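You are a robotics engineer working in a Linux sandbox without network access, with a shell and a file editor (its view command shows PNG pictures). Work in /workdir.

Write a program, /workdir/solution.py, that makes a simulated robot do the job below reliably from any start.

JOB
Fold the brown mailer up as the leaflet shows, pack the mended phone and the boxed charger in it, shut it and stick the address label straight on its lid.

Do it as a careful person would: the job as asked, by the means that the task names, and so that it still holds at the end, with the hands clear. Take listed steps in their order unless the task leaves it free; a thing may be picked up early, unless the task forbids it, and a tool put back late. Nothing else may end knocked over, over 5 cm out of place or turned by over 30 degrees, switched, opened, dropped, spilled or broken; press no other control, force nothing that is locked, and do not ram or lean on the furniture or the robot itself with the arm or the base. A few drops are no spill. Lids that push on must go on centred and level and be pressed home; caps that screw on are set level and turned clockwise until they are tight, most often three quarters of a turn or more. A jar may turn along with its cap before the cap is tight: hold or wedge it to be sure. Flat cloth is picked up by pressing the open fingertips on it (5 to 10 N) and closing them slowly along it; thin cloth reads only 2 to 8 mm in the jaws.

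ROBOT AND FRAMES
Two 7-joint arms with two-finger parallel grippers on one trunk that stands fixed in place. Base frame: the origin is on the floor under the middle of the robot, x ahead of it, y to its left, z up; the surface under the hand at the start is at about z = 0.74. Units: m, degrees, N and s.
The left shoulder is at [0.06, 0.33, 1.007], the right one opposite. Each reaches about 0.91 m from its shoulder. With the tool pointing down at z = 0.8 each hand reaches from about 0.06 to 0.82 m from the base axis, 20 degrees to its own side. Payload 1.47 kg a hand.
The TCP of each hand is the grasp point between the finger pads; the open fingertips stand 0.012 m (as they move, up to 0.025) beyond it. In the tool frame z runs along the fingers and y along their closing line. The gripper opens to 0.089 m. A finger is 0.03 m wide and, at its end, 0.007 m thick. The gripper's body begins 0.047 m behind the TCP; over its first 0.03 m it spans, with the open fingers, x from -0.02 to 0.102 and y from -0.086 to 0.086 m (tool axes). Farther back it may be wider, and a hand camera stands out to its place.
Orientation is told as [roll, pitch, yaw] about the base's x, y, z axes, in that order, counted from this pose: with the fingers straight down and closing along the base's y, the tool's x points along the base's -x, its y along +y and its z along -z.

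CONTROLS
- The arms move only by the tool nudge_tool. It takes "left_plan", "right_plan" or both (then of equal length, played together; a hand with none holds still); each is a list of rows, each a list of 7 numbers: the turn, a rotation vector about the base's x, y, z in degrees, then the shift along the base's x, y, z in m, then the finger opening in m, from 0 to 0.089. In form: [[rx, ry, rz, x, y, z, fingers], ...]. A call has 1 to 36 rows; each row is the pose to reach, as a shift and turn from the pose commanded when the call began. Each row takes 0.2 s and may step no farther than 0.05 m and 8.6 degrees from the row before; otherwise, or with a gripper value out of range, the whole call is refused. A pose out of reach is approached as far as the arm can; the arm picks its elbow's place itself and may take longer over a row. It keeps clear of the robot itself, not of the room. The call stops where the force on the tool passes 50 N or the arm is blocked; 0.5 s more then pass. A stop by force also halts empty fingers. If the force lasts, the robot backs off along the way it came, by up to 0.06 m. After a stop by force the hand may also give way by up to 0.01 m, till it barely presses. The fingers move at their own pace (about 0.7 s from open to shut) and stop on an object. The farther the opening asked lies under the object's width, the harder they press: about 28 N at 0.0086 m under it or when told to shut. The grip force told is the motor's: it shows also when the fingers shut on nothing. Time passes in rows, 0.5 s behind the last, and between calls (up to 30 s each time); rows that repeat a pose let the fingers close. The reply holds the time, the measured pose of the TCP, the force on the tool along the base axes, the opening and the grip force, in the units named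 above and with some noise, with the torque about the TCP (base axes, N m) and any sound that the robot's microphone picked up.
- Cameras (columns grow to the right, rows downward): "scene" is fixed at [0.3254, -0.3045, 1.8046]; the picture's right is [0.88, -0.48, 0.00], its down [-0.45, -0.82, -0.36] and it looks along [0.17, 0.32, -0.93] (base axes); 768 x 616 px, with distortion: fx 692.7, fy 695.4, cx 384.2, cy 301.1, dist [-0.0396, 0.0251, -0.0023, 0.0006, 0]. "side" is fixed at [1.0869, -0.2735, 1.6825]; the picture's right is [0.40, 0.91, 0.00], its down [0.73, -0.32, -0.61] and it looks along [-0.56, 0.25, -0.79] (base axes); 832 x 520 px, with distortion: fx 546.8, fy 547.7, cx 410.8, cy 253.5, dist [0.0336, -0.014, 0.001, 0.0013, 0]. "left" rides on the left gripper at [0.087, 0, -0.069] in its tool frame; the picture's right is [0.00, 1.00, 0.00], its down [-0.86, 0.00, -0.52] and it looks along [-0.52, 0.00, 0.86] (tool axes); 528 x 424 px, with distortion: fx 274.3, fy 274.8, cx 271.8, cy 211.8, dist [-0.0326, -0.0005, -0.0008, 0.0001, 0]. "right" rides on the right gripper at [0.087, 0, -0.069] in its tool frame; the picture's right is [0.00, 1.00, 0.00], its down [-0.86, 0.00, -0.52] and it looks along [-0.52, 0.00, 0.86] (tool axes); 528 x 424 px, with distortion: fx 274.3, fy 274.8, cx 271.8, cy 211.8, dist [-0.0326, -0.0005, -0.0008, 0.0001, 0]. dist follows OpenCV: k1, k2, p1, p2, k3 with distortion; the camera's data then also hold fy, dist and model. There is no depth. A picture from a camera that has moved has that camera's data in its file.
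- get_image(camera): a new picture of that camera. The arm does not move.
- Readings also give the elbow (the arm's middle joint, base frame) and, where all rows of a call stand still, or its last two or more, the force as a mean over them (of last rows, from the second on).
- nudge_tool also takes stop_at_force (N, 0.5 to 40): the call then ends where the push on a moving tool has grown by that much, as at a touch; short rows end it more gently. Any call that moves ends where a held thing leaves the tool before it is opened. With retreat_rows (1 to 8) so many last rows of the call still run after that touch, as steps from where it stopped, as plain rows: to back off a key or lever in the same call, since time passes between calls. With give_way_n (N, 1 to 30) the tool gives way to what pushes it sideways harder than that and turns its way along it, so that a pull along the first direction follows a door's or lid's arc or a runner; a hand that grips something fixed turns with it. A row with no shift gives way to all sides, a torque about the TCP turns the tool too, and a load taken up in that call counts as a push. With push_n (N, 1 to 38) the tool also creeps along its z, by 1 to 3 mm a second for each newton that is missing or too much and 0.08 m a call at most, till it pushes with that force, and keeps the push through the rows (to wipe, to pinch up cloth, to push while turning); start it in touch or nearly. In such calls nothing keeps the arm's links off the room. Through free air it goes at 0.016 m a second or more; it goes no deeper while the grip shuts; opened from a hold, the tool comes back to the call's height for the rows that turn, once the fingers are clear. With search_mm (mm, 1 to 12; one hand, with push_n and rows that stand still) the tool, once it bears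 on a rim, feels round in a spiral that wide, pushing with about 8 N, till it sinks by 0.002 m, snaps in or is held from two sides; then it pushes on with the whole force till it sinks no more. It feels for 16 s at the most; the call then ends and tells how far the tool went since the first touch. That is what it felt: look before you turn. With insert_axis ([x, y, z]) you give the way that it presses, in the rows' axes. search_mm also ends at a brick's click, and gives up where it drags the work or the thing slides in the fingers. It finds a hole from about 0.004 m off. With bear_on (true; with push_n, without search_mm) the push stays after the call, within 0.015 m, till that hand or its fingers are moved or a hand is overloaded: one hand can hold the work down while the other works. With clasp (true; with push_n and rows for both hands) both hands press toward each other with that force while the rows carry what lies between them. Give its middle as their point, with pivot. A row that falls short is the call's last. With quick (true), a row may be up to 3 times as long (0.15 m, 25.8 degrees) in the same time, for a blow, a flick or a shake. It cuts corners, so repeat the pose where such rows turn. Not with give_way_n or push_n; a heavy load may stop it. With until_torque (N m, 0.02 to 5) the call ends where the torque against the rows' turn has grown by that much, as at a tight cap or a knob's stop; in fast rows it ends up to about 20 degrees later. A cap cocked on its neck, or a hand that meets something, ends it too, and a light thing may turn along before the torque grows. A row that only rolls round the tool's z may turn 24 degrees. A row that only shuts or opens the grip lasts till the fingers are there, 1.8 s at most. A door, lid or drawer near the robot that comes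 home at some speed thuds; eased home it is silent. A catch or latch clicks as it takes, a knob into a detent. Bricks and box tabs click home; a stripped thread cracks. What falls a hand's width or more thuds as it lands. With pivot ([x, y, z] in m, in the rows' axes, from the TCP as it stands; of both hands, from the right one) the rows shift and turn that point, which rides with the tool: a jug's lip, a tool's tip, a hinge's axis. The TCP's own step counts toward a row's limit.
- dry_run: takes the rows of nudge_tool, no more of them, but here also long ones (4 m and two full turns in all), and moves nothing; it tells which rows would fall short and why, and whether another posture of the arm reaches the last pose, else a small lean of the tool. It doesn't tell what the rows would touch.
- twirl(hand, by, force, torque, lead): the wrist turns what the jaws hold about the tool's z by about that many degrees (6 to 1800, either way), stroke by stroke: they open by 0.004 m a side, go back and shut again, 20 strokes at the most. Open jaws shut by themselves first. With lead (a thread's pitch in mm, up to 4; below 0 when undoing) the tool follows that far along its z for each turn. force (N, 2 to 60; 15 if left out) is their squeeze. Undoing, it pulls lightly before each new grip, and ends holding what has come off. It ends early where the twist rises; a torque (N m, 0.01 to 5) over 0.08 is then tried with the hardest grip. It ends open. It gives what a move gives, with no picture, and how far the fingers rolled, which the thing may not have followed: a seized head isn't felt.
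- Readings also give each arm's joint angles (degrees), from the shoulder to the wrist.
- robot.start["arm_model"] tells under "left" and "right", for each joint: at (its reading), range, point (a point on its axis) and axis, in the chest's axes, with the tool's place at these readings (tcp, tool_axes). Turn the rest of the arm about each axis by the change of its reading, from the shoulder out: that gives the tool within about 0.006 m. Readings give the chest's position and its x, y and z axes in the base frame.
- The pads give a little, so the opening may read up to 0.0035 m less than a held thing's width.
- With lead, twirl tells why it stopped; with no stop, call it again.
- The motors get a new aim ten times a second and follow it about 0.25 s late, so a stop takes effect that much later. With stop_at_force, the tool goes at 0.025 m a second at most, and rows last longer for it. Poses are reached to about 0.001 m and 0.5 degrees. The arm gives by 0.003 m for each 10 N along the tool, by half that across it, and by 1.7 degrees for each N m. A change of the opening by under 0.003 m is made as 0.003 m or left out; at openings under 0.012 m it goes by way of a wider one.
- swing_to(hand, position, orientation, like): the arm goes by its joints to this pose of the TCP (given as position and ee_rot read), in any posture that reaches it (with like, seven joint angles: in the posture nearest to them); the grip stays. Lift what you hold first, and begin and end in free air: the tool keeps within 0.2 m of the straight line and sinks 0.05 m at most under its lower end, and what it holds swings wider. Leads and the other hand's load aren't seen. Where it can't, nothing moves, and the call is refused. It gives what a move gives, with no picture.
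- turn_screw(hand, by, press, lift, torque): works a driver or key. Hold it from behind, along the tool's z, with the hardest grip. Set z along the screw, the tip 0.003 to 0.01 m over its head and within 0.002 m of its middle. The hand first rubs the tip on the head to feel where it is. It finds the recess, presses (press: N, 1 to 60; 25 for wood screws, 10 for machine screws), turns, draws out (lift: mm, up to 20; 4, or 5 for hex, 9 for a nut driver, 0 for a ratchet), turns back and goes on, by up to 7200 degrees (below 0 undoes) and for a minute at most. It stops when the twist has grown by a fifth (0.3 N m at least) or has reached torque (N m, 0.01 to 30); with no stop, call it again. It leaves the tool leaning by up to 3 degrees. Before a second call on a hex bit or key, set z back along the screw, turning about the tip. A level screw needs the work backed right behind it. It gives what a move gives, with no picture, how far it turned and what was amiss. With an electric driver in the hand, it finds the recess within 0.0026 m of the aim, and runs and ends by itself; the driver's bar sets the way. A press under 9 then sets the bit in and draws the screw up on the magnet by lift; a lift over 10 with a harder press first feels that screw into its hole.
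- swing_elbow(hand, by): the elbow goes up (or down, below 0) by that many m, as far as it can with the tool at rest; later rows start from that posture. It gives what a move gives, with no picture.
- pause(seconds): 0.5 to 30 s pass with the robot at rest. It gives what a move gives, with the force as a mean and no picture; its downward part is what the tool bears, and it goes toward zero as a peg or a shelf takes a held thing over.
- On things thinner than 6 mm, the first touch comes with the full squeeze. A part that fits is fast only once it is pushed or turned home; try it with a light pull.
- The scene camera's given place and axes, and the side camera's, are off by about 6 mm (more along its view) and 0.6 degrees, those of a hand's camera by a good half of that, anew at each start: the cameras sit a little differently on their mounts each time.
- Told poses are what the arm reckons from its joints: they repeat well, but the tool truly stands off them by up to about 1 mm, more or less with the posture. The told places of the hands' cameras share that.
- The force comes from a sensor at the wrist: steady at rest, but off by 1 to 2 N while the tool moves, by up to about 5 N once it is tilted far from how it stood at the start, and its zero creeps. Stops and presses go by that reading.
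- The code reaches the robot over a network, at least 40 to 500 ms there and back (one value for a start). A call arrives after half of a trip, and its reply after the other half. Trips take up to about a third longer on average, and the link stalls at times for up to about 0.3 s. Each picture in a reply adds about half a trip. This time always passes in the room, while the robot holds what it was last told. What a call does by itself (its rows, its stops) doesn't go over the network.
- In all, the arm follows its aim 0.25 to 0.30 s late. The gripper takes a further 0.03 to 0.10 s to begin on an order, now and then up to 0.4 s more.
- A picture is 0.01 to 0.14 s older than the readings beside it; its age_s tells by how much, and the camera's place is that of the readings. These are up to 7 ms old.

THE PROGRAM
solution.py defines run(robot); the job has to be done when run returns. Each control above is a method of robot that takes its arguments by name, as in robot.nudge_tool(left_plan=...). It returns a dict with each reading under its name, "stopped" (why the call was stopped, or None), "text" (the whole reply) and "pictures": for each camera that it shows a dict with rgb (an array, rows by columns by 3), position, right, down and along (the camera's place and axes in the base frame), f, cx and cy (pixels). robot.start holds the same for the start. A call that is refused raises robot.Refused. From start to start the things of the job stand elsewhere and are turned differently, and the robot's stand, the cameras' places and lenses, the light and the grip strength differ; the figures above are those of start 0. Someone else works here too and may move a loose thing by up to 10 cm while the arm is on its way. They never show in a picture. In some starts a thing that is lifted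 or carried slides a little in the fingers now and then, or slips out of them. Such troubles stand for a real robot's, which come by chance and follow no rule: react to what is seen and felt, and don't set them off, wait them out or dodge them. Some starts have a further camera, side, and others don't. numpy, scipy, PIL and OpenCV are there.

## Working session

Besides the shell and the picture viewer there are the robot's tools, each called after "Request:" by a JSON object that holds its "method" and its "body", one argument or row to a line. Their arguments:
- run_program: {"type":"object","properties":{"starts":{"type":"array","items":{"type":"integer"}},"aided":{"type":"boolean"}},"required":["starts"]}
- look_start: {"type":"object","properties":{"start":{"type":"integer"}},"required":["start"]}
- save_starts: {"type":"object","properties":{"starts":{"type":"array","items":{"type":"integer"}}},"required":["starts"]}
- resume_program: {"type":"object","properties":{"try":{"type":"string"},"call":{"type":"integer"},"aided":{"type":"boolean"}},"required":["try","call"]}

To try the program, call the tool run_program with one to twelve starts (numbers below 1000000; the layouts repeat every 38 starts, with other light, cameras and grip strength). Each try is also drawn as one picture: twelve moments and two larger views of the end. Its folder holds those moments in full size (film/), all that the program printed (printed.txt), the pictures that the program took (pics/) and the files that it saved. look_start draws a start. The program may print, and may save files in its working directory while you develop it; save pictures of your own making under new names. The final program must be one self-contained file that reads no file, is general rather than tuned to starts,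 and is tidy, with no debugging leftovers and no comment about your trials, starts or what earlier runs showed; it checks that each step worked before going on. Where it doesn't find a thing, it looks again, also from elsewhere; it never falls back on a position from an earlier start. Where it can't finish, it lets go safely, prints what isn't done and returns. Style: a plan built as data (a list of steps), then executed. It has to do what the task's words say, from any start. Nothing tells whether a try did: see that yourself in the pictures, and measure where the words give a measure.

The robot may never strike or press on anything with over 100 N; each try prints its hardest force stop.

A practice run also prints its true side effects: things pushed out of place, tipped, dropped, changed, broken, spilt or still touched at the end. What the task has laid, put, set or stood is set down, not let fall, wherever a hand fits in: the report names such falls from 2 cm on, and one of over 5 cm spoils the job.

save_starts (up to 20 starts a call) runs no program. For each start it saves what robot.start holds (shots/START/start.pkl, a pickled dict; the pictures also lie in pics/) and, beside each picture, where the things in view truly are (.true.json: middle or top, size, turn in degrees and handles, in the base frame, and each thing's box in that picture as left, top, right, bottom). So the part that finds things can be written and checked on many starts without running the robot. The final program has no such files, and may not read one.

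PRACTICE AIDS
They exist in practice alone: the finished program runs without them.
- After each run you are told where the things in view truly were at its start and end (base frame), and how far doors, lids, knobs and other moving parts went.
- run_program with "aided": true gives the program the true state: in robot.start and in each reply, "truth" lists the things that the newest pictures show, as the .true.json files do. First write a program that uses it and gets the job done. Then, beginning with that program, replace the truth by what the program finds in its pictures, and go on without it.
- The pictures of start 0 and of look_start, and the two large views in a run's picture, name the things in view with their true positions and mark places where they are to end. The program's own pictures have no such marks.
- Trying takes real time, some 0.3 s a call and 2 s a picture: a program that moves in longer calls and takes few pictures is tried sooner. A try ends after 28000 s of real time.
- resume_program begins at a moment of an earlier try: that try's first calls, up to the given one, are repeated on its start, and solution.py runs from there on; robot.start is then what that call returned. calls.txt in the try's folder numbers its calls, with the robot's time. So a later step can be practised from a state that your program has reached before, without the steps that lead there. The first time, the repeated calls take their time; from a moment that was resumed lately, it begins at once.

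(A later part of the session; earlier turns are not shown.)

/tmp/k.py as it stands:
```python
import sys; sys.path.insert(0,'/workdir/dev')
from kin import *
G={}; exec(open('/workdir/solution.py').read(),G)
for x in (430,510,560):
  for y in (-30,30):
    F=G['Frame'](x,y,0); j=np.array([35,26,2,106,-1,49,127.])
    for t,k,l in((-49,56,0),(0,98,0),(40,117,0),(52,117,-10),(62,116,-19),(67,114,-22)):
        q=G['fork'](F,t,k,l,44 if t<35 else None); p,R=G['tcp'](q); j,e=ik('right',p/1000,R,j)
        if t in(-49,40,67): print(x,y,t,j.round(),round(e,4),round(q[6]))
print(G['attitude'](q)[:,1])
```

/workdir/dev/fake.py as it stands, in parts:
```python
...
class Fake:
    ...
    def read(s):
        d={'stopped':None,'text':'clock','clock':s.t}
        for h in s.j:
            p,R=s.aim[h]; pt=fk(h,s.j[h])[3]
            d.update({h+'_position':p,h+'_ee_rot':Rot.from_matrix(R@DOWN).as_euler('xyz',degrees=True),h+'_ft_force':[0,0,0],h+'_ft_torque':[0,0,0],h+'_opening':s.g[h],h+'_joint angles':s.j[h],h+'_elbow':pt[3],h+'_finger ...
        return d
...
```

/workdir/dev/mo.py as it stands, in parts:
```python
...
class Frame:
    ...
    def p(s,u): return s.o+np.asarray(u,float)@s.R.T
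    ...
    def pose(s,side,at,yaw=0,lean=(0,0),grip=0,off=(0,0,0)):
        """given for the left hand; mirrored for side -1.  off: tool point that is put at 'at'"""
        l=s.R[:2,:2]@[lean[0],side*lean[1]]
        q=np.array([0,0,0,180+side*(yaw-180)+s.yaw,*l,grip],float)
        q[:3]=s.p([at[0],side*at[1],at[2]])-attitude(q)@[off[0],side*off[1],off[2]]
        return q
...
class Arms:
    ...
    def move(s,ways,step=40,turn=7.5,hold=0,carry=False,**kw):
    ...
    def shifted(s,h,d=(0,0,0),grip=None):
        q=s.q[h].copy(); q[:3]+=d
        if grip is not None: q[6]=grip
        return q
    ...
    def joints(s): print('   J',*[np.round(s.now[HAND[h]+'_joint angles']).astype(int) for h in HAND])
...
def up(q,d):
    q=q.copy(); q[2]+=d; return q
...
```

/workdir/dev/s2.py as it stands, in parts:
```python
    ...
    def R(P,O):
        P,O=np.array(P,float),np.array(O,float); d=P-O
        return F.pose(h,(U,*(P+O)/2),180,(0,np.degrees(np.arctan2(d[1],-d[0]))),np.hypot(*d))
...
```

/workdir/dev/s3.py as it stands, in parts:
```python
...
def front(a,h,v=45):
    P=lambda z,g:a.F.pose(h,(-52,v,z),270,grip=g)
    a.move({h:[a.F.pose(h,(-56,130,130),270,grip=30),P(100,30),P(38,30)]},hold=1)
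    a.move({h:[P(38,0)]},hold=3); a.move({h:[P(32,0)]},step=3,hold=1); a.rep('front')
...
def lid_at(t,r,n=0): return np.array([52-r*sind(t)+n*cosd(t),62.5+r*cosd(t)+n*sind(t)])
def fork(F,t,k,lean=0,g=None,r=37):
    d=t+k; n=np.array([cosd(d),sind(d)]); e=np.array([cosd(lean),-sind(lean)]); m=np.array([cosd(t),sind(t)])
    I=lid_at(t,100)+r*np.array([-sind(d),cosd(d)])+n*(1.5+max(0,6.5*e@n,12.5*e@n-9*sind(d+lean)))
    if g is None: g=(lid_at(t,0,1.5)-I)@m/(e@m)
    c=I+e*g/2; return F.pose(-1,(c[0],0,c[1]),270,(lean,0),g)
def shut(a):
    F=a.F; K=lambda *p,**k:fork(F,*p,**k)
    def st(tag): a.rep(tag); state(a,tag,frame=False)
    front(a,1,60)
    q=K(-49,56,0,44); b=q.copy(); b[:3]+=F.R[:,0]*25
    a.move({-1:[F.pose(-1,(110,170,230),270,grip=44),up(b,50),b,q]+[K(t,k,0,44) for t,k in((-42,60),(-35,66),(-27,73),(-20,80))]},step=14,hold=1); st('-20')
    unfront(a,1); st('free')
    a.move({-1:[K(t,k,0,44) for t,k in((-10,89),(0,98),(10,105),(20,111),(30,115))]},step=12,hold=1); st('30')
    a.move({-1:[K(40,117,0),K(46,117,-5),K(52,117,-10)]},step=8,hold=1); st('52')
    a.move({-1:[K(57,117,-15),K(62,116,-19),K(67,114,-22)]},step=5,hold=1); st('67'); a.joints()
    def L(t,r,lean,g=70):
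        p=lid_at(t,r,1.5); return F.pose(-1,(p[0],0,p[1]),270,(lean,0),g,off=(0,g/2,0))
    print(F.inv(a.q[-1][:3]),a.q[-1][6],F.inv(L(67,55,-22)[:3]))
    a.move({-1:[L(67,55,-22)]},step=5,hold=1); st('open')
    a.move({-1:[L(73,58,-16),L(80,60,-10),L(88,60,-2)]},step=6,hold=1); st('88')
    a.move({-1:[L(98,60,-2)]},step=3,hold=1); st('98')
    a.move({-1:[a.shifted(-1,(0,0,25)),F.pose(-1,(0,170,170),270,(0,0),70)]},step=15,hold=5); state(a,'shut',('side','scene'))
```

Request:
{"method": "resume_program", "body": {
  "try": "073_start5",
  "call": 289,
  "aided": true
}}

```text
start 5: the program ran to its end; ended at 481 s after 25 calls; force stops 0; side effects: none; picture: runs/074_start5/film.png
truly, at the start (base frame, m): brown mailer middle [0.543, 0.072, 0.741], turned -89.0 degrees; mended phone middle [0.687, -0.282, 0.754], turned 139.0 degrees; brown mailer inside top [0.547, 0.072, 0.743], turned -89.0 degrees; boxed charger middle [0.764, -0.194, 0.756], turned 139.0 degrees; address label middle [0.672, 0.381, 0.815], turned -55.0 degrees; brown mailer left front ear middle [0.461, 0.183, 0.741], turned to -0.0 degrees (shut 90.0, open 0.0); brown mailer front wall middle [0.461, 0.071, 0.741], turned to 0.0 degrees (shut 90.0, open 0.0); brown mailer left outer wall middle [0.541, 0.196, 0.741], turned to -0.0 degrees (shut 90.0, open 0.0); brown mailer left wall top middle [0.541, 0.229, 0.741], turned to -0.0 degrees (shut 90.0, open 0.0); brown mailer left inner wall middle [0.54, 0.262, 0.741], turned to -0.0 degrees (shut 90.0, open 0.0); brown mailer left back ear middle [0.622, 0.185, 0.741], turned to 0.0 degrees (shut 90.0, open 0.0); brown mailer right front ear middle [0.463, -0.042, 0.741], turned to -0.0 degrees (shut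 90.0, open 0.0); brown mailer back wall middle [0.625, 0.073, 0.741], turned to -0.0 degrees (shut 90.0, open 0.0); brown mailer right outer wall middle [0.544, -0.052, 0.741], turned to -0.0 degrees (shut 90.0, open 0.0); brown mailer right wall top middle [0.544, -0.086, 0.741], turned to -0.0 degrees (shut 90.0, open 0.0); brown mailer left lid wing middle [0.704, 0.178, 0.741], turned to 0.0 degrees (shut 90.0, open 0.0)
truly, at the end (base frame, m): brown mailer middle [0.476, -0.002, 0.741], turned -90.0 degrees; mended phone middle [0.476, -0.002, 0.751], turned 180.0 degrees; brown mailer inside top [0.48, -0.002, 0.743], turned -90.0 degrees; boxed charger middle [0.478, -0.002, 0.769], turned 90.0 degrees; address label middle [0.672, 0.381, 0.815], turned -55.0 degrees; brown mailer right lid wing middle [0.551, -0.09, 0.852], turned to 73.5 degrees (shut 90.0, open 0.0); brown mailer left wall top middle [0.476, 0.088, 0.802], turned to 92.3 degrees (shut 90.0, open 0.0); brown mailer left lid wing middle [0.55, 0.079, 0.852], turned to 92.9 degrees (shut 90.0, open 0.0); brown mailer right wall top middle [0.476, -0.092, 0.802], turned to 92.5 degrees (shut 90.0, open 0.0); brown mailer left outer wall middle [0.476, 0.091, 0.772], turned to 89.5 degrees (shut 90.0, open 0.0); brown mailer left front ear middle [0.447, 0.088, 0.771], turned to 89.4 degrees (shut 90.0, open 0.0); brown mailer left inner wall middle [0.476, 0.084, 0.773], turned to 87.0 degrees (shut 90.0, open 0.0); brown mailer left back ear middle [0.505, 0.088, 0.771], turned to 89.4 degrees (shut 90.0, open 0.0); brown mailer right back ear middle [0.505, -0.092, 0.771], turned to 89.4 degrees (shut 90.0, open 0.0); brown mailer right outer wall middle [0.476, -0.096, 0.772], turned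 to 89.5 degrees (shut 90.0, open 0.0); brown mailer right inner wall middle [0.476, -0.088, 0.773], turned to 86.8 degrees (shut 90.0, open 0.0)
truly, parts that move: brown mailer left front ear turns from 90 (shut) to 0 (open) degrees: -0 at the start, -0 to 89.4 on the way, 89.4 at the end; brown mailer front wall turns from 90 (shut) to 0 (open) degrees: 0 at the start, 0 to 90.3 on the way, 89.7 at the end; brown mailer left outer wall turns from 90 (shut) to 0 (open) degrees: -0 at the start, -0 to 89.6 on the way, 89.5 at the end; brown mailer left wall top turns from 90 (shut) to 0 (open) degrees: -0 at the start, -0 to 92.7 on the way, 92.3 at the end; brown mailer left inner wall turns from 90 (shut) to 0 (open) degrees: -0 at the start, -0 to 87 on the way, 87 at the end; brown mailer left back ear turns from 90 (shut) to 0 (open) degrees: 0 at the start, 0 to 89.4 on the way, 89.4 at the end; brown mailer right front ear turns from 90 (shut) to 0 (open) degrees: -0 at the start, -0 to 89.4 on the way, 89.4 at the end; brown mailer back wall turns from 90 (shut) to 0 (open) degrees: -0 at the start, -0 to 90.9 on the way, 89.2 at the end
## resumed [0.51, -0.001, 0.741] -90.0 0 lfe=89 rfe=89 rbe=89 lo=90 lt=92 li=87 ro=90 rt=93 ri=87 lw=93 rw=93
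front | l -51 60 38 F-4.1 3.8 11.7 o2.8 | r -20 -200 150 F0.2 0.3 0.2 o42.0
  note: ['right hand out of reach, approached as far as the arm can: row 24 (row 24: the arm is stretched; short by 0.009 m and 0.0 degrees)']
-20 | l -51 59 38 F-2.7 2.9 11.3 o2.8 | r 168 -33 219 F0.0 0.2 0.1 o44.8
## -20 [0.51, -0.002, 0.741] -90.0 0 F=90 B=89 lid=-48 tuck=56 lfe=89 rfe=89 lo=90 lt=92 li=87 ri=87 lw=93
free | l -50 150 151 F-0.2 0.3 0.4 o24.1 | r 168 -33 219 F-0.1 0.3 0.1 o44.8
## free [0.51, -0.002, 0.741] -90.0 0 F=90 B=89 lid=-48 tuck=56 lfe=89 lo=90 lt=92 li=87 rt=92 lw=93 rw=93
30 | l -50 150 151 F-0.3 0.2 0.7 o24.1 | r 2 -0 120 F0.1 0.2 0.4 o44.8
## 30 [0.51, -0.002, 0.741] -90.0 0 F=90 B=89 lid=-48 tuck=56 lo=90 lt=92 li=87 rt=92 ri=87 lw=93 rw=93
52 | l -50 150 151 F-0.2 0.2 0.5 o24.1 | r -12 0 93 F0.0 0.2 0.0 o47.9
## 52 [0.51, -0.002, 0.741] -90.0 0 F=90 B=89 lid=-48 lfe=89 rfe=89 lt=92 li=87 rt=92 ri=87 lw=93 rw=93
67 | l -50 150 151 F-0.4 0.3 0.6 o24.1 | r -17 -0 74 F-0.1 0.5 0.1 o50.8
## 67 [0.51, -0.002, 0.741] -90.0 0 F=90 B=89 lid=-48 lfe=89 rfe=89 lo=90 lt=92 li=87 ro=90 rt=92 ri=87
   J [ 46  -3 -21 129  -1  54 115] [ 54  16 -14 127 -27  23 154]
[-17.36043208   0.          74.06499763] 50.786228972560096 [-3.04931052e+01  7.77156117e-15  7.22597386e+01]
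open | l -50 150 151 F-0.2 0.2 0.4 o24.1 | r -30 -0 72 F1.2 1.0 1.4 o69.6
## open [0.49, -0.001, 0.741] -90.0 0 F=90 B=89 lid=-48 lfe=89 rfe=89 lo=90 lt=92 li=87 ro=90 rt=92 ri=87
88 | l -50 150 151 F-0.2 0.5 0.5 o24.1 | r -42 -0 65 F0.1 0.5 0.1 o70.0
## 88 [0.478, -0.002, 0.741] -90.0 0 F=90 B=89 lid=-47 lfe=89 rfe=89 lo=90 lt=92 li=87 ro=90 rt=92 ri=87
98 | l -50 150 151 F-0.3 0.1 0.5 o24.1 | r -42 -0 54 F0.0 0.2 0.0 o70.0
## 98 [0.476, -0.002, 0.741] -90.0 0 F=90 B=89 lid=-47 lfe=89 rfe=89 lo=90 lt=92 li=87 ro=90 rt=92 ri=87
## shut [0.476, -0.002, 0.741] -90.0 0 lfe=89 rfe=89 rbe=89 lo=90 lt=92 li=87 ro=90 rt=92 ri=87 lw=93 rw=74
```

```bash
cd /workdir; python3 - <<'E'
s=open('dev/s3.py').read()
s=s.replace("return F.pose(-1,(c[0],0,c[1]),270,(lean,0),g)\ndef shut","return F.pose(-1,(c[0],0,c[1]),270,(lean,np.interp(t,(-35,10),(25,0))),g)\ndef shut")
s=s.replace("F.pose(-1,(110,170,230),270,grip=44),up(b,50),b,q]","F.pose(-1,(110,190,200),270,(0,25),44),F.pose(-1,(175,150,170),270,(0,25),44),b,q]").replace("F.R[:,0]*25","F.R[:,0]*15")
open('dev/s3.py','w').write(s)
E
dev/mk; sed -i 's/for t,k,l in((-49,56,0),/for t,k,l in((-59,56,0),(-49,56,0),(-20,80,0),/; s/if t in(-49,40,67)/if t in(-59,-20,0)/' /tmp/k.py; python3 /tmp/k.py
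```

```text
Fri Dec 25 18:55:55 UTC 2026
430 -30 -59 [13. 25.  9. 97. 25. 51. 96.] 0.0 44
430 -30 -20 [ 20.   9.   9. 114.  17.  51. 108.] 0.0003 44
430 -30 0 [ 25.   7.   9. 117.   4.  53. 122.] 0.0001 44
430 30 -59 [ 18.  30.  10.  91.  23.  50. 103.] 0.0001 44
430 30 -20 [ 26.  14.   9. 107.  15.  51. 115.] 0.0 44
430 30 0 [ 32.  14.   8. 109.   3.  54. 129.] 0.0001 44
510 -30 -59 [13. 41.  8. 72. 21. 61. 99.] 0.0 44
510 -30 -20 [ 19.  22.   6.  95.  15.  57. 107.] 0.0 44
510 -30 0 [ 26.  19.   4. 100.   4.  58. 118.] 0.0001 44
510 30 -59 [ 18.  47.   9.  63.  19.  61. 105.] 0.0001 44
510 30 -20 [ 24.  27.   7.  88.  14.  57. 113.] 0.0 44
510 30 0 [ 32.  26.   4.  91.   3.  60. 123.] 0.0001 44
560 -30 -59 [ 13.  57.   8.  45.  18.  72. 102.] 0.0 44
560 -30 -20 [ 18.  32.   5.  81.  14.  62. 106.] 0.0 44
560 -30 0 [ 26.  28.   2.  87.   4.  62. 116.] 0.0001 44
560 30 -59 [ 17.  72.  22.  19.   2.  79. 112.] 0.0041 44
560 30 -20 [ 27.  78.  17.  -3.  -2. 103. 119.] 0.0257 44
560 30 0 [ 33.  78.  13.  -3.  -8. 110. 123.] 0.0333 44
[-9.27183855e-01  2.22044605e-16 -3.74606593e-01]
```

Request:
{"method": "resume_program", "body": {
  "try": "073_start5",
  "call": 289,
  "aided": true
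}}

```text
start 5: the program ran to its end; ended at 486 s after 26 calls; force stops 0; side effects: none; picture: runs/075_start5/film.png
truly, at the start (base frame, m): brown mailer middle [0.543, 0.072, 0.741], turned -89.0 degrees; mended phone middle [0.687, -0.282, 0.754], turned 139.0 degrees; brown mailer inside top [0.547, 0.072, 0.743], turned -89.0 degrees; boxed charger middle [0.764, -0.194, 0.756], turned 139.0 degrees; address label middle [0.672, 0.381, 0.815], turned -55.0 degrees; brown mailer left front ear middle [0.461, 0.183, 0.741], turned to -0.0 degrees (shut 90.0, open 0.0); brown mailer front wall middle [0.461, 0.071, 0.741], turned to 0.0 degrees (shut 90.0, open 0.0); brown mailer left outer wall middle [0.541, 0.196, 0.741], turned to -0.0 degrees (shut 90.0, open 0.0); brown mailer left wall top middle [0.541, 0.229, 0.741], turned to -0.0 degrees (shut 90.0, open 0.0); brown mailer left inner wall middle [0.54, 0.262, 0.741], turned to -0.0 degrees (shut 90.0, open 0.0); brown mailer left back ear middle [0.622, 0.185, 0.741], turned to 0.0 degrees (shut 90.0, open 0.0); brown mailer right front ear middle [0.463, -0.042, 0.741], turned to -0.0 degrees (shut 90.0, open 0.0); brown mailer back wall middle [0.625, 0.073, 0.741], turned to -0.0 degrees (shut 90.0, open 0.0); brown mailer right outer wall middle [0.544, -0.052, 0.741], turned to -0.0 degrees (shut 90.0, open 0.0); brown mailer right wall top middle [0.544, -0.086, 0.741], turned to -0.0 degrees (shut 90.0, open 0.0); brown mailer left lid wing middle [0.704, 0.178, 0.741], turned to 0.0 degrees (shut 90.0, open 0.0)
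truly, at the end (base frame, m): brown mailer middle [0.526, -0.005, 0.741], turned -89.0 degrees; mended phone middle [0.522, -0.005, 0.751], turned -179.0 degrees; brown mailer inside top [0.53, -0.005, 0.743], turned -89.0 degrees; boxed charger middle [0.523, -0.005, 0.769], turned 92.0 degrees; address label middle [0.672, 0.381, 0.815], turned -55.0 degrees; brown mailer left lid wing middle [0.522, 0.075, 0.82], turned to 93.0 degrees (shut 90.0, open 0.0); brown mailer right lid wing middle [0.526, -0.086, 0.82], turned to 93.1 degrees (shut 90.0, open 0.0); brown mailer left wall top middle [0.523, 0.085, 0.802], turned to 92.2 degrees (shut 90.0, open 0.0); brown mailer right wall top middle [0.528, -0.096, 0.802], turned to 92.3 degrees (shut 90.0, open 0.0); brown mailer tuck flap middle [0.476, -0.006, 0.865], turned to 53.2 degrees (shut 90.0, open 0.0); brown mailer left outer wall middle [0.523, 0.088, 0.772], turned to 89.6 degrees (shut 90.0, open 0.0); brown mailer right outer wall middle [0.528, -0.099, 0.772], turned to 89.6 degrees (shut 90.0, open 0.0); brown mailer right inner wall middle [0.528, -0.092, 0.773], turned to 87.0 degrees (shut 90.0, open 0.0); brown mailer right back ear middle [0.556, -0.095, 0.77], turned to 89.5 degrees (shut 90.0, open 0.0); brown mailer lid middle [0.539, -0.005, 0.837], turned to 45.9 degrees (shut 90.0, open 0.0); brown mailer front wall middle [0.474, -0.007, 0.772], turned to 90.5 degrees (shut 90.0, open 0.0)
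truly, parts that move: brown mailer left front ear turns from 90 (shut) to 0 (open) degrees: -0 at the start, -0 to 89.5 on the way, 89.5 at the end; brown mailer front wall turns from 90 (shut) to 0 (open) degrees: 0 at the start, 0 to 90.6 on the way, 90.5 at the end; brown mailer left outer wall turns from 90 (shut) to 0 (open) degrees: -0 at the start, -0 to 89.6 on the way, 89.6 at the end; brown mailer left wall top turns from 90 (shut) to 0 (open) degrees: -0 at the start, -0 to 92.4 on the way, 92.2 at the end; brown mailer left inner wall turns from 90 (shut) to 0 (open) degrees: -0 at the start, -0 to 87.2 on the way, 87.2 at the end; brown mailer left back ear turns from 90 (shut) to 0 (open) degrees: 0 at the start, 0 to 89.5 on the way, 89.5 at the end; brown mailer right front ear turns from 90 (shut) to 0 (open) degrees: -0 at the start, -0 to -0 on the way, -0 at the end; brown mailer back wall turns from 90 (shut) to 0 (open) degrees: -0 at the start, -0 to 91.3 on the way, 91.3 at the end
## resumed [0.51, -0.001, 0.741] -90.0 0 lfe=89 lbe=89 rbe=89 lo=90 lt=92 li=87 ro=90 rt=93 ri=87 lw=93 rw=93
front | l -52 59 38 F-4.1 3.6 13.0 o2.8 | r -20 -200 150 F0.2 0.3 0.1 o42.0
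-20 | l -51 59 38 F-2.6 2.7 12.3 o2.8 | r 79 0 179 F0.5 -0.6 2.1 o42.0
## -20 [0.51, -0.001, 0.741] -90.0 0 F=91 B=91 lid=-14 tuck=71 lfe=90 lbe=90 lo=90 lt=92 li=87 lw=93 rw=93
free | l -50 149 150 F-0.3 0.1 0.6 o24.1 | r 79 0 178 F0.5 0.4 1.8 o42.0
## free [0.509, -0.001, 0.741] -90.0 0 B=91 lid=-15 tuck=71 lfe=89 lbe=90 lo=90 lt=92 li=87 rt=92 lw=93 rw=93
30 | l -50 149 150 F-0.8 0.3 0.5 o24.1 | r 1 1 119 F-1.5 0.9 2.2 o42.3
## 30 [0.527, -0.001, 0.741] -90.0 0 F=90 B=90 lid=46 tuck=82 lfe=89 lt=92 li=87 rt=92 ri=87 lw=93 rw=93
52 | l -50 149 150 F-0.4 0.4 0.5 o24.1 | r -12 0 92 F-0.9 0.7 1.8 o45.5
## 52 [0.532, -0.001, 0.741] -90.0 0 F=90 B=91 lid=63 tuck=74 lfe=89 lt=92 li=87 rt=92 ri=87 lw=93 rw=93
67 | l -50 149 150 F-0.2 0.2 0.6 o24.1 | r -18 0 74 F0.6 0.9 2.0 o49.7
## 67 [0.534, -0.001, 0.741] -90.0 0 F=90 B=91 lid=73 tuck=70 lfe=89 lt=92 li=87 rt=92 ri=87 lw=93 rw=93
   J [ 45  -2 -21 128  -1  54 116] [ 61  16 -21 128 -23  22 152]
[-17.36043208   0.          74.06499763] 50.786228972560096 [-3.04931052e+01  7.77156117e-15  7.22597386e+01]
open | l -50 149 150 F-0.4 0.3 0.5 o24.1 | r -30 0 72 F0.3 0.9 1.4 o70.3
## open [0.531, -0.001, 0.741] -90.0 0 F=90 B=91 lid=71 tuck=60 lfe=89 lt=92 li=87 rt=92 ri=87 lw=93 rw=93
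88 | l -50 149 150 F-0.3 0.3 0.3 o24.1 | r -42 0 66 F0.3 -1.3 4.3 o70.3
## 88 [0.529, -0.001, 0.741] -90.0 0 F=90 lid=85 tuck=52 lfe=89 lt=92 li=87 ro=90 rt=92 ri=87 lw=93 rw=93
98 | l -50 149 150 F-0.3 0.4 0.5 o24.1 | r -37 1 63 F4.1 -1.8 11.1 o72.4
## 98 [0.529, -0.001, 0.741] -90.0 0 F=90 B=91 lid=86 tuck=43 lfe=89 lt=92 li=87 rt=92 ri=87 lw=93 rw=93
## shut [0.526, -0.005, 0.741] -89.0 0 tuck=53 lfe=90 rbe=90 lo=90 lt=92 li=87 ro=90 rt=92 ri=87 lw=93 rw=93
```

```bash
cd /workdir; python3 - <<'E'
s=open('dev/s3.py').read()
i=s.index("    front(a,1,60)"); j=s.index("    a.move({-1:[K(57,117,-15)")
s=s[:i]+'''    q=K(-49,56,0,44); b=q.copy(); b[:3]+=F.R[:,0]*15
    S=lambda u,v,z:F.pose(1,(u,v,z),180,(0,35),0,off=(-15,0,0))
    a.move({-1:[F.pose(-1,(110,190,200),270,(0,25),44),F.pose(-1,(175,150,170),270,(0,25),44),b,q],1:[F.pose(1,(0,200,170),200,(0,20)),S(70,170,130)]})
    a.move({-1:[K(t,k,0,44) for t,k in((-40,57),(-30,61),(-15,70),(0,82),(15,92))]},step=14,hold=1); st('15')
    a.move({1:[S(70,110,50),S(66,10,25),S(54,10,25)]},hold=1); st('stop')
    a.move({-1:[K(t,k,0,44) for t,k in((20,100),(25,108),(30,114))]},step=12,hold=1); st('30')
    a.move({-1:[K(40,117,0),K(46,117,-5),K(52,117,-10)]},step=8,hold=1); st('52')
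'''+s[j:]
s=s.replace("F.pose(-1,(0,170,170),270,(0,0),70)]},step=15,hold=5)","F.pose(-1,(0,170,170),270,(0,0),70)],1:[S(66,10,25),S(70,170,130)]},step=15,hold=5)")
open('dev/s3.py','w').write(s)
E
dev/mk
```

```text
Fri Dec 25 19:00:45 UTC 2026
```

Request:
{"method": "resume_program", "body": {
  "try": "073_start5",
  "call": 289,
  "aided": true
}}

```text
start 5: the program ran to its end; ended at 474 s after 21 calls; force stops 0; side effects: none; picture: runs/076_start5/film.png
truly, at the start (base frame, m): brown mailer middle [0.543, 0.072, 0.741], turned -89.0 degrees; mended phone middle [0.687, -0.282, 0.754], turned 139.0 degrees; brown mailer inside top [0.547, 0.072, 0.743], turned -89.0 degrees; boxed charger middle [0.764, -0.194, 0.756], turned 139.0 degrees; address label middle [0.672, 0.381, 0.815], turned -55.0 degrees; brown mailer left front ear middle [0.461, 0.183, 0.741], turned to -0.0 degrees (shut 90.0, open 0.0); brown mailer front wall middle [0.461, 0.071, 0.741], turned to 0.0 degrees (shut 90.0, open 0.0); brown mailer left outer wall middle [0.541, 0.196, 0.741], turned to -0.0 degrees (shut 90.0, open 0.0); brown mailer left wall top middle [0.541, 0.229, 0.741], turned to -0.0 degrees (shut 90.0, open 0.0); brown mailer left inner wall middle [0.54, 0.262, 0.741], turned to -0.0 degrees (shut 90.0, open 0.0); brown mailer left back ear middle [0.622, 0.185, 0.741], turned to 0.0 degrees (shut 90.0, open 0.0); brown mailer right front ear middle [0.463, -0.042, 0.741], turned to -0.0 degrees (shut 90.0, open 0.0); brown mailer back wall middle [0.625, 0.073, 0.741], turned to -0.0 degrees (shut 90.0, open 0.0); brown mailer right outer wall middle [0.544, -0.052, 0.741], turned to -0.0 degrees (shut 90.0, open 0.0);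 brown mailer right wall top middle [0.544, -0.086, 0.741], turned to -0.0 degrees (shut 90.0, open 0.0); brown mailer left lid wing middle [0.704, 0.178, 0.741], turned to 0.0 degrees (shut 90.0, open 0.0)
truly, at the end (base frame, m): brown mailer middle [0.514, -0.032, 0.741], turned -86.0 degrees; mended phone middle [0.512, -0.031, 0.751], turned -178.0 degrees; boxed charger middle [0.514, -0.031, 0.769], turned 93.0 degrees; address label middle [0.672, 0.381, 0.815], turned -55.0 degrees; brown mailer right lid wing middle [0.517, -0.113, 0.819], turned to 93.0 degrees (shut 90.0, open 0.0); brown mailer right wall top middle [0.519, -0.122, 0.802], turned to 91.8 degrees (shut 90.0, open 0.0); brown mailer tuck flap middle [0.464, -0.035, 0.862], turned to 56.5 degrees (shut 90.0, open 0.0); brown mailer right outer wall middle [0.519, -0.125, 0.772], turned to 89.6 degrees (shut 90.0, open 0.0); brown mailer right inner wall middle [0.519, -0.118, 0.773], turned to 87.5 degrees (shut 90.0, open 0.0); brown mailer lid middle [0.527, -0.031, 0.836], turned to 47.1 degrees (shut 90.0, open 0.0); brown mailer right back ear middle [0.548, -0.12, 0.77], turned to 89.5 degrees (shut 90.0, open 0.0); brown mailer left lid wing middle [0.507, 0.049, 0.819], turned to 93.0 degrees (shut 90.0, open 0.0); brown mailer left wall top middle [0.508, 0.058, 0.802], turned to 91.7 degrees (shut 90.0, open 0.0); brown mailer left outer wall middle [0.508, 0.062, 0.772], turned to 89.6 degrees (shut 90.0, open 0.0); brown mailer front wall middle [0.463, -0.035, 0.772], turned to 90.8 degrees (shut 90.0, open 0.0); brown mailer back wall middle [0.564, -0.029, 0.772], turned to 91.0 degrees (shut 90.0, open 0.0)
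truly, parts that move: brown mailer left front ear turns from 90 (shut) to 0 (open) degrees: -0 at the start, -0 to 89.5 on the way, 89.5 at the end; brown mailer front wall turns from 90 (shut) to 0 (open) degrees: 0 at the start, 0 to 91.3 on the way, 90.8 at the end; brown mailer left outer wall turns from 90 (shut) to 0 (open) degrees: -0 at the start, -0 to 89.6 on the way, 89.6 at the end; brown mailer left wall top turns from 90 (shut) to 0 (open) degrees: -0 at the start, -0 to 92.4 on the way, 91.7 at the end; brown mailer left inner wall turns from 90 (shut) to 0 (open) degrees: -0 at the start, -0 to 87.6 on the way, 87.6 at the end; brown mailer left back ear turns from 90 (shut) to 0 (open) degrees: 0 at the start, 0 to 89.5 on the way, 89.5 at the end; brown mailer right front ear turns from 90 (shut) to 0 (open) degrees: -0 at the start, -0 to -0 on the way, -0 at the end; brown mailer back wall turns from 90 (shut) to 0 (open) degrees: -0 at the start, -0 to 91.3 on the way, 91 at the end
## resumed [0.51, -0.001, 0.741] -90.0 0 lfe=89 lbe=89 rbe=89 lo=90 lt=92 li=87 ro=90 rt=93 ri=87 lw=93 rw=93
15 | l 85 170 130 F-0.4 0.4 0.6 o0.0 | r 12 -0 151 F-1.2 0.1 2.7 o42.3
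## 15 [0.51, -0.001, 0.741] -90.0 0 F=89 B=91 lid=20 tuck=84 lbe=89 lt=92 li=87 rt=93 ri=87 lw=93 rw=93
stop | l 69 10 25 F1.1 1.0 0.4 o0.0 | r 13 -0 150 F-0.6 0.0 1.2 o42.0
## stop [0.509, -0.025, 0.741] -89.0 0 F=89 B=91 lid=29 tuck=62 lfe=89 lbe=90 rbe=90 lo=90 lt=92 li=87 lw=93 rw=93
30 | l 71 11 26 F5.1 0.5 0.4 o0.0 | r -2 1 124 F-8.5 -1.8 8.7 o44.1
## 30 [0.513, -0.024, 0.742] -89.0 0 F=89 B=90 lid=47 tuck=90 lfe=89 lbe=89 lo=90 lt=92 li=87 rt=92 lw=93 rw=93
52 | l 73 12 27 F7.2 1.3 0.4 o0.0 | r -17 1 93 F-9.5 -1.0 4.2 o48.6
## 52 [0.516, -0.023, 0.741] -88.0 0 F=90 B=90 lid=69 tuck=90 lfe=89 lbe=89 lo=90 lt=92 li=87 rt=92 lw=93 rw=93
67 | l 73 12 27 F6.9 1.4 0.3 o0.0 | r -22 1 75 F-8.3 -1.3 3.5 o51.4
## 67 [0.517, -0.023, 0.741] -89.0 0 F=91 B=91 lid=83 tuck=73 lfe=90 lbe=90 lo=90 lt=92 li=88 rt=92 lw=93 rw=93
   J [ 42  37 -24 104  70  49 -28] [ 60  16 -20 128 -23  23 151]
[-17.36043208   0.          74.06499763] 50.786228972560096 [-3.04931052e+01  7.77156117e-15  7.22597386e+01]
open | l 69 10 25 F0.8 0.0 0.8 o0.0 | r -30 -0 72 F-1.2 -0.4 0.8 o70.0
## open [0.512, -0.024, 0.741] -89.0 0 F=91 B=91 lid=79 tuck=63 lfe=90 lbe=90 lo=90 lt=92 li=88 rt=92 lw=93 rw=93
88 | l 69 10 25 F-0.3 0.0 0.3 o0.0 | r -42 0 66 F-0.3 -0.7 2.8 o70.0
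## 88 [0.512, -0.024, 0.741] -89.0 0 F=91 B=91 lid=85 tuck=55 lfe=90 lbe=90 lo=90 lt=92 li=88 rt=92 lw=93 rw=93
98 | l 69 10 25 F-0.3 0.1 0.2 o0.0 | r -37 0 62 F3.6 -1.3 10.2 o72.1
## 98 [0.511, -0.024, 0.741] -89.0 0 F=91 B=91 lid=86 tuck=47 lfe=90 lbe=90 lo=90 lt=92 li=88 rt=92 lw=93 rw=93
## shut [0.514, -0.032, 0.741] -86.0 0 lid=47 tuck=56 lbe=90 rbe=90 lo=90 lt=92 li=88 ro=90 rt=92 ri=88 lw=93 rw=93
```

```bash
cd /workdir; python3 - <<'E'
s=open('dev/s3.py').read()
i=s.index("    S=lambda u,v,z:F.pose(1,(u,v,z),180,(0,35)"); j=s.index("    a.move({-1:[K(57,117,-15)")
s=s[:i]+'''    a.move({-1:[F.pose(-1,(110,190,200),270,(0,25),44),F.pose(-1,(175,150,170),270,(0,25),44),b,q]})
    a.move({-1:[K(t,k,0,44) for t,k in((-40,57),(-30,61),(-15,70),(-5,82),(-2,100),(0,118))]},step=14,hold=1); st('0')
    a.move({-1:[K(8,120,0,41),K(15,120),K(22,120),K(30,120)]},step=10,hold=1); st('30')
    a.move({-1:[K(40,120,-2),K(46,120,-7),K(52,119,-11)]},step=8,hold=1); st('52')
'''+s[j:]
s=s.replace(",1:[S(66,10,25),S(70,170,130)]","").replace("K(57,117,-15),K(62,116,-19),K(67,114,-22)","K(57,118,-15),K(62,117,-19),K(67,115,-22)").replace("np.interp(t,(-35,10),(25,0))","np.interp(t,(-40,-3),(25,0))")
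open('dev/s3.py','w').write(s)
E
dev/mk
```

```text
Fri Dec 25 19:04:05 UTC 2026
```

Request:
{"method": "resume_program", "body": {
  "try": "073_start5",
  "call": 289,
  "aided": true
}}

```text
start 5: the program ran to its end; ended at 470 s after 19 calls; force stops 0; side effects: none; picture: runs/077_start5/film.png
truly, at the start (base frame, m): brown mailer middle [0.543, 0.072, 0.741], turned -89.0 degrees; mended phone middle [0.687, -0.282, 0.754], turned 139.0 degrees; brown mailer inside top [0.547, 0.072, 0.743], turned -89.0 degrees; boxed charger middle [0.764, -0.194, 0.756], turned 139.0 degrees; address label middle [0.672, 0.381, 0.815], turned -55.0 degrees; brown mailer left front ear middle [0.461, 0.183, 0.741], turned to -0.0 degrees (shut 90.0, open 0.0); brown mailer front wall middle [0.461, 0.071, 0.741], turned to 0.0 degrees (shut 90.0, open 0.0); brown mailer left outer wall middle [0.541, 0.196, 0.741], turned to -0.0 degrees (shut 90.0, open 0.0); brown mailer left wall top middle [0.541, 0.229, 0.741], turned to -0.0 degrees (shut 90.0, open 0.0); brown mailer left inner wall middle [0.54, 0.262, 0.741], turned to -0.0 degrees (shut 90.0, open 0.0); brown mailer left back ear middle [0.622, 0.185, 0.741], turned to 0.0 degrees (shut 90.0, open 0.0); brown mailer right front ear middle [0.463, -0.042, 0.741], turned to -0.0 degrees (shut 90.0, open 0.0); brown mailer back wall middle [0.625, 0.073, 0.741], turned to -0.0 degrees (shut 90.0, open 0.0); brown mailer right outer wall middle [0.544, -0.052, 0.741], turned to -0.0 degrees (shut 90.0, open 0.0); brown mailer right wall top middle [0.544, -0.086, 0.741], turned to -0.0 degrees (shut 90.0, open 0.0); brown mailer left lid wing middle [0.704, 0.178, 0.741], turned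 to 0.0 degrees (shut 90.0, open 0.0)
truly, at the end (base frame, m): brown mailer middle [0.524, -0.006, 0.741], turned -89.0 degrees; mended phone middle [0.522, -0.005, 0.751], turned -179.0 degrees; boxed charger middle [0.524, -0.006, 0.769], turned 91.0 degrees; address label middle [0.672, 0.381, 0.815], turned -55.0 degrees; brown mailer right lid wing middle [0.524, -0.087, 0.821], turned to 93.1 degrees (shut 90.0, open 0.0); brown mailer right wall top middle [0.525, -0.096, 0.802], turned to 92.6 degrees (shut 90.0, open 0.0); brown mailer right outer wall middle [0.525, -0.099, 0.772], turned to 89.6 degrees (shut 90.0, open 0.0); brown mailer right inner wall middle [0.525, -0.092, 0.773], turned to 86.8 degrees (shut 90.0, open 0.0); brown mailer tuck flap middle [0.476, -0.007, 0.865], turned to 57.7 degrees (shut 90.0, open 0.0); brown mailer left lid wing middle [0.521, 0.075, 0.821], turned to 93.0 degrees (shut 90.0, open 0.0); brown mailer right back ear middle [0.553, -0.095, 0.77], turned to 89.5 degrees (shut 90.0, open 0.0); brown mailer left wall top middle [0.522, 0.084, 0.802], turned to 92.4 degrees (shut 90.0, open 0.0); brown mailer lid middle [0.538, -0.006, 0.837], turned to 44.9 degrees (shut 90.0, open 0.0); brown mailer left outer wall middle [0.522, 0.088, 0.772], turned to 89.6 degrees (shut 90.0, open 0.0); brown mailer left inner wall middle [0.522, 0.081, 0.773], turned to 86.9 degrees (shut 90.0, open 0.0); brown mailer front wall middle [0.472, -0.007, 0.772], turned to 90.6 degrees (shut 90.0, open 0.0)
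truly, parts that move: brown mailer left front ear turns from 90 (shut) to 0 (open) degrees: -0 at the start, -0 to 89.5 on the way, 89.5 at the end; brown mailer front wall turns from 90 (shut) to 0 (open) degrees: 0 at the start, 0 to 90.6 on the way, 90.6 at the end; brown mailer left outer wall turns from 90 (shut) to 0 (open) degrees: -0 at the start, -0 to 89.6 on the way, 89.6 at the end; brown mailer left wall top turns from 90 (shut) to 0 (open) degrees: -0 at the start, -0 to 92.4 on the way, 92.4 at the end; brown mailer left inner wall turns from 90 (shut) to 0 (open) degrees: -0 at the start, -0 to 86.9 on the way, 86.9 at the end; brown mailer left back ear turns from 90 (shut) to 0 (open) degrees: 0 at the start, 0 to 89.4 on the way, 89.4 at the end; brown mailer right front ear turns from 90 (shut) to 0 (open) degrees: -0 at the start, -0 to -0 on the way, -0 at the end; brown mailer back wall turns from 90 (shut) to 0 (open) degrees: -0 at the start, -0 to 91.3 on the way, 91.3 at the end
## resumed [0.51, -0.001, 0.741] -90.0 0 lfe=89 lbe=89 rbe=89 lo=90 lt=92 li=87 ro=90 rt=93 ri=87 lw=93 rw=93
0 | l -56 201 170 F-0.6 0.5 0.4 o0.0 | r 40 0 149 F-1.0 0.4 4.6 o45.1
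## 0 [0.51, -0.001, 0.741] -90.0 0 F=89 B=91 lid=4 tuck=112 lbe=89 rbe=89 lt=92 rt=93 ri=87 lw=93 rw=93
30 | l -56 201 170 F-0.3 0.5 0.5 o0.0 | r 2 -0 119 F-1.5 0.3 2.1 o38.8
## 30 [0.524, -0.001, 0.741] -90.0 0 F=89 B=90 lid=38 tuck=100 lfe=89 lt=92 li=87 rt=93 ri=87 lw=93 rw=93
52 | l -56 201 170 F-0.3 0.3 0.5 o0.0 | r -11 -0 93 F-0.1 0.4 2.4 o44.4
## 52 [0.527, -0.001, 0.741] -90.0 0 F=89 B=91 lid=58 tuck=91 lfe=89 lt=92 li=87 rt=93 ri=87 lw=93 rw=93
67 | l -56 201 170 F-0.4 0.3 0.4 o0.0 | r -17 0 75 F0.2 0.5 1.7 o51.1
## 67 [0.529, -0.001, 0.741] -90.0 0 F=89 B=91 lid=70 tuck=81 lfe=89 lt=92 li=87 rt=93 ri=87 lw=93 rw=93
   J [ 45  -9 -26 131  -5  58 113] [ 62  16 -22 127 -22  23 151]
[-16.87415647   0.          73.9911063 ] 50.441201331878375 [-3.04931052e+01  7.77156117e-15  7.22597386e+01]
open | l -56 201 170 F-0.4 0.2 0.6 o0.0 | r -30 -1 73 F0.3 -0.7 2.1 o70.7
## open [0.527, -0.001, 0.741] -90.0 0 F=89 B=91 lid=68 tuck=66 lfe=89 lt=92 li=87 rt=93 ri=87 lw=93 rw=93
88 | l -56 201 170 F-0.6 0.3 0.4 o0.0 | r -42 -0 67 F0.1 -0.6 4.4 o70.7
## 88 [0.524, -0.001, 0.741] -90.0 0 F=90 B=91 lid=84 tuck=57 lfe=89 lt=92 li=87 rt=93 ri=87 lw=93 rw=93
98 | l -56 201 170 F-0.3 0.5 0.3 o0.0 | r -37 -0 63 F3.5 -2.2 10.3 o72.8
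## 98 [0.524, -0.001, 0.741] -90.0 0 F=91 B=91 lid=86 tuck=48 lfe=90 lt=92 li=87 rt=93 ri=87 lw=93 rw=93
## shut [0.524, -0.006, 0.741] -89.0 0 lid=45 tuck=58 lfe=90 rbe=90 lo=90 lt=92 ro=90 rt=93 ri=87 lw=93 rw=93
```

```bash
cd /workdir; python3 - <<'E'
s=open('dev/s3.py').read()
s=s.replace("F.pose(-1,(c[0],0,c[1]),270,(lean,np.interp","F.pose(-1,(c[0],-25,c[1]),270,(lean,np.interp").replace("F.pose(-1,(p[0],0,p[1]),270,(lean,0),g,off","F.pose(-1,(p[0],-25,p[1]),270,(lean,0),g,off")
i=s.index("    a.move({-1:[F.pose(-1,(110,190,200),270,(0,25),44)"); j=s.index("    a.move({-1:[K(t,k,0,44) for t,k in((-40")
s=s[:i]+'''    S=lambda u,v,z:F.pose(1,(u,v,z),180,(0,50),0,off=(-15,0,0))
    a.move({-1:[F.pose(-1,(110,190,200),270,(0,25),44),F.pose(-1,(175,150,170),270,(0,25),44),b,q],1:[F.pose(1,(0,200,170),200,(0,20)),S(70,170,100)]})
'''+s[j:]
s=s.replace("    a.move({-1:[K(8,120,0,41)","    a.move({-1:[K(10,118,0,44)]}); a.move({1:[S(66,110,40),S(64,40,28),S(54,40,28)]},hold=1); st('stop')\n    a.move({-1:[K(12,118,0,41)")
s=s.replace("F.pose(-1,(0,170,170),270,(0,0),70)]},step=15,hold=5)","F.pose(-1,(0,170,170),270,(0,0),70)],1:[S(66,40,28),S(70,170,100)]},step=15,hold=5)")
open('dev/s3.py','w').write(s)
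E
dev/mk
```

```text
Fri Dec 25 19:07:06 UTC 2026
```

Request:
{"method": "resume_program", "body": {
  "try": "073_start5",
  "call": 289,
  "aided": true
}}

```text
start 5: the program ran to its end; ended at 476 s after 22 calls; force stops 0; side effects: none; picture: runs/078_start5/film.png
truly, at the start (base frame, m): brown mailer middle [0.543, 0.072, 0.741], turned -89.0 degrees; mended phone middle [0.687, -0.282, 0.754], turned 139.0 degrees; brown mailer inside top [0.547, 0.072, 0.743], turned -89.0 degrees; boxed charger middle [0.764, -0.194, 0.756], turned 139.0 degrees; address label middle [0.672, 0.381, 0.815], turned -55.0 degrees; brown mailer left front ear middle [0.461, 0.183, 0.741], turned to -0.0 degrees (shut 90.0, open 0.0); brown mailer front wall middle [0.461, 0.071, 0.741], turned to 0.0 degrees (shut 90.0, open 0.0); brown mailer left outer wall middle [0.541, 0.196, 0.741], turned to -0.0 degrees (shut 90.0, open 0.0); brown mailer left wall top middle [0.541, 0.229, 0.741], turned to -0.0 degrees (shut 90.0, open 0.0); brown mailer left inner wall middle [0.54, 0.262, 0.741], turned to -0.0 degrees (shut 90.0, open 0.0); brown mailer left back ear middle [0.622, 0.185, 0.741], turned to 0.0 degrees (shut 90.0, open 0.0); brown mailer right front ear middle [0.463, -0.042, 0.741], turned to -0.0 degrees (shut 90.0, open 0.0); brown mailer back wall middle [0.625, 0.073, 0.741], turned to -0.0 degrees (shut 90.0, open 0.0); brown mailer right outer wall middle [0.544, -0.052, 0.741], turned to -0.0 degrees (shut 90.0, open 0.0); brown mailer right wall top middle [0.544, -0.086, 0.741], turned to -0.0 degrees (shut 90.0, open 0.0); brown mailer left lid wing middle [0.704, 0.178, 0.741], turned to 0.0 degrees (shut 90.0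, open 0.0)
truly, at the end (base frame, m): brown mailer middle [0.508, -0.01, 0.741], turned -86.0 degrees; mended phone middle [0.507, -0.009, 0.751], turned -176.0 degrees; boxed charger middle [0.509, -0.01, 0.769], turned 94.0 degrees; address label middle [0.672, 0.381, 0.815], turned -55.0 degrees; brown mailer right lid wing middle [0.513, -0.091, 0.822], turned to 93.1 degrees (shut 90.0, open 0.0); brown mailer right wall top middle [0.514, -0.1, 0.802], turned to 92.5 degrees (shut 90.0, open 0.0); brown mailer left wall top middle [0.501, 0.08, 0.802], turned to 92.3 degrees (shut 90.0, open 0.0); brown mailer left lid wing middle [0.501, 0.071, 0.822], turned to 93.0 degrees (shut 90.0, open 0.0); brown mailer left outer wall middle [0.501, 0.083, 0.772], turned to 89.6 degrees (shut 90.0, open 0.0); brown mailer right outer wall middle [0.514, -0.103, 0.772], turned to 89.6 degrees (shut 90.0, open 0.0); brown mailer right inner wall middle [0.514, -0.096, 0.773], turned to 86.8 degrees (shut 90.0, open 0.0); brown mailer tuck flap middle [0.463, -0.013, 0.862], turned to 69.3 degrees (shut 90.0, open 0.0); brown mailer right back ear middle [0.542, -0.098, 0.77], turned to 89.5 degrees (shut 90.0, open 0.0); brown mailer lid middle [0.523, -0.009, 0.838], turned to 43.7 degrees (shut 90.0, open 0.0); brown mailer back wall middle [0.558, -0.006, 0.772], turned to 91.0 degrees (shut 90.0, open 0.0); brown mailer front wall middle [0.457, -0.014, 0.772], turned to 90.7 degrees (shut 90.0, open 0.0)
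truly, parts that move: brown mailer left front ear turns from 90 (shut) to 0 (open) degrees: -0 at the start, -0 to 89.5 on the way, 89.5 at the end; brown mailer front wall turns from 90 (shut) to 0 (open) degrees: 0 at the start, 0 to 90.7 on the way, 90.7 at the end; brown mailer left outer wall turns from 90 (shut) to 0 (open) degrees: -0 at the start, -0 to 89.6 on the way, 89.6 at the end; brown mailer left wall top turns from 90 (shut) to 0 (open) degrees: -0 at the start, -0 to 92.4 on the way, 92.3 at the end; brown mailer left inner wall turns from 90 (shut) to 0 (open) degrees: -0 at the start, -0 to 87 on the way, 87 at the end; brown mailer left back ear turns from 90 (shut) to 0 (open) degrees: 0 at the start, 0 to 89.5 on the way, 89.5 at the end; brown mailer right front ear turns from 90 (shut) to 0 (open) degrees: -0 at the start, -0 to -0 on the way, -0 at the end; brown mailer back wall turns from 90 (shut) to 0 (open) degrees: -0 at the start, -0 to 91.3 on the way, 91 at the end
## resumed [0.51, -0.001, 0.741] -90.0 0 lfe=89 lbe=89 rbe=89 lo=90 lt=92 li=87 ro=90 rt=93 ri=87 lw=93 rw=93
0 | l 85 169 100 F-0.1 0.1 0.3 o0.0 | r 40 24 149 F-0.9 -0.4 4.9 o42.3
## 0 [0.51, -0.001, 0.741] -90.0 0 F=89 B=91 lid=3 tuck=113 lbe=89 lo=90 lt=92 li=87 rt=93 lw=93 rw=93
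stop | l 68 39 28 F-0.5 -0.2 0.4 o0.0 | r 26 24 142 F-1.3 -0.5 4.1 o42.3
## stop [0.51, -0.001, 0.741] -90.0 0 F=89 B=91 lid=13 tuck=115 lfe=89 lbe=89 lo=90 lt=92 li=87 lw=93 rw=93
30 | l 69 39 28 F0.5 0.1 0.4 o0.0 | r 1 25 119 F-2.7 -0.5 3.4 o39.9
## 30 [0.51, -0.001, 0.741] -90.0 0 F=89 B=90 lid=34 tuck=117 lfe=89 lbe=89 lo=90 lt=92 li=87 lw=93 rw=93
52 | l 69 39 28 F0.0 0.2 0.5 o0.0 | r -12 25 93 F-0.3 1.3 1.8 o46.5
## 52 [0.511, -0.001, 0.741] -90.0 0 F=89 B=91 lid=48 tuck=116 lfe=89 lbe=90 lo=90 lt=92 li=87 lw=93 rw=93
67 | l 69 39 28 F0.9 0.0 0.1 o0.0 | r -18 25 76 F-2.6 0.4 3.5 o51.4
## 67 [0.512, 0.0, 0.741] -90.0 0 F=89 B=91 lid=62 tuck=112 lfe=89 lbe=90 lo=90 lt=92 li=87 lw=93 rw=93
   J [ 33  38 -23 108  83  61 -45] [ 64  19 -22 124 -20  24 151]
[-16.87415647  25.          73.9911063 ] 50.441201331878375 [-30.49310516  25.          72.25973858]
open | l 68 39 28 F-0.6 -0.1 0.0 o0.0 | r -30 25 73 F1.1 0.7 2.1 o70.3
## open [0.506, 0.0, 0.741] -90.0 0 F=89 B=91 lid=60 tuck=96 lfe=89 lbe=90 lo=90 lt=92 li=87 lw=93 rw=93
88 | l 68 39 28 F0.0 -0.1 0.4 o0.0 | r -42 25 67 F0.2 -0.6 4.2 o70.0
## 88 [0.503, 0.0, 0.741] -89.0 0 F=90 B=91 lid=83 tuck=66 lfe=89 lbe=90 lo=90 lt=92 li=87 lw=93 rw=93
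98 | l 68 39 28 F-0.3 -0.1 0.3 o0.0 | r -38 25 63 F3.5 -1.7 10.3 o71.7
## 98 [0.503, 0.0, 0.741] -89.0 0 F=90 B=91 lid=85 tuck=55 lfe=90 lbe=90 lo=90 lt=92 li=87 lw=93 rw=93
## shut [0.508, -0.01, 0.741] -86.0 0 tuck=69 lbe=90 rbe=90 lo=90 lt=92 li=87 ro=90 rt=92 ri=87 lw=93 rw=93
```

```bash
cd /workdir; python3 - <<'E'
s=open('dev/s3.py').read()
i=s.index("    a.move({-1:[K(57,118,-15)"); j=s.index("    a.move({-1:[a.shifted(-1,(0,0,25))")
s=s[:i]+'''    def L(I,t,r=56):
        J=lid_at(t,r,1.5); d=J-I; c=(J+I)/2
        return F.pose(-1,(c[0],-25,c[1]),270,(-np.degrees(np.arctan2(d[1],d[0])),0),np.hypot(*d))
    a.move({-1:[K(57,118,-15),L((-40,74),66),L((-43,70),75)]},step=5,turn=4,hold=1); st('75'); a.joints()
    a.move({-1:[L((-54,69),82),L((-68,66),88,60)]},step=5,turn=4,hold=1); st('88')
    a.move({-1:[a.shifted(-1,(0,0,-12))]},step=3,hold=1); st('98')
    a.move({-1:[a.shifted(-1,(0,0,14))]},step=3,hold=1); st('90')
'''+s[j:]
s=s.replace("; st('0')","").replace("; st('30')","").replace("; st('stop')","")
open('dev/s3.py','w').write(s)
E
dev/mk
```

```text
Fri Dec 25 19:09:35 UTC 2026
```

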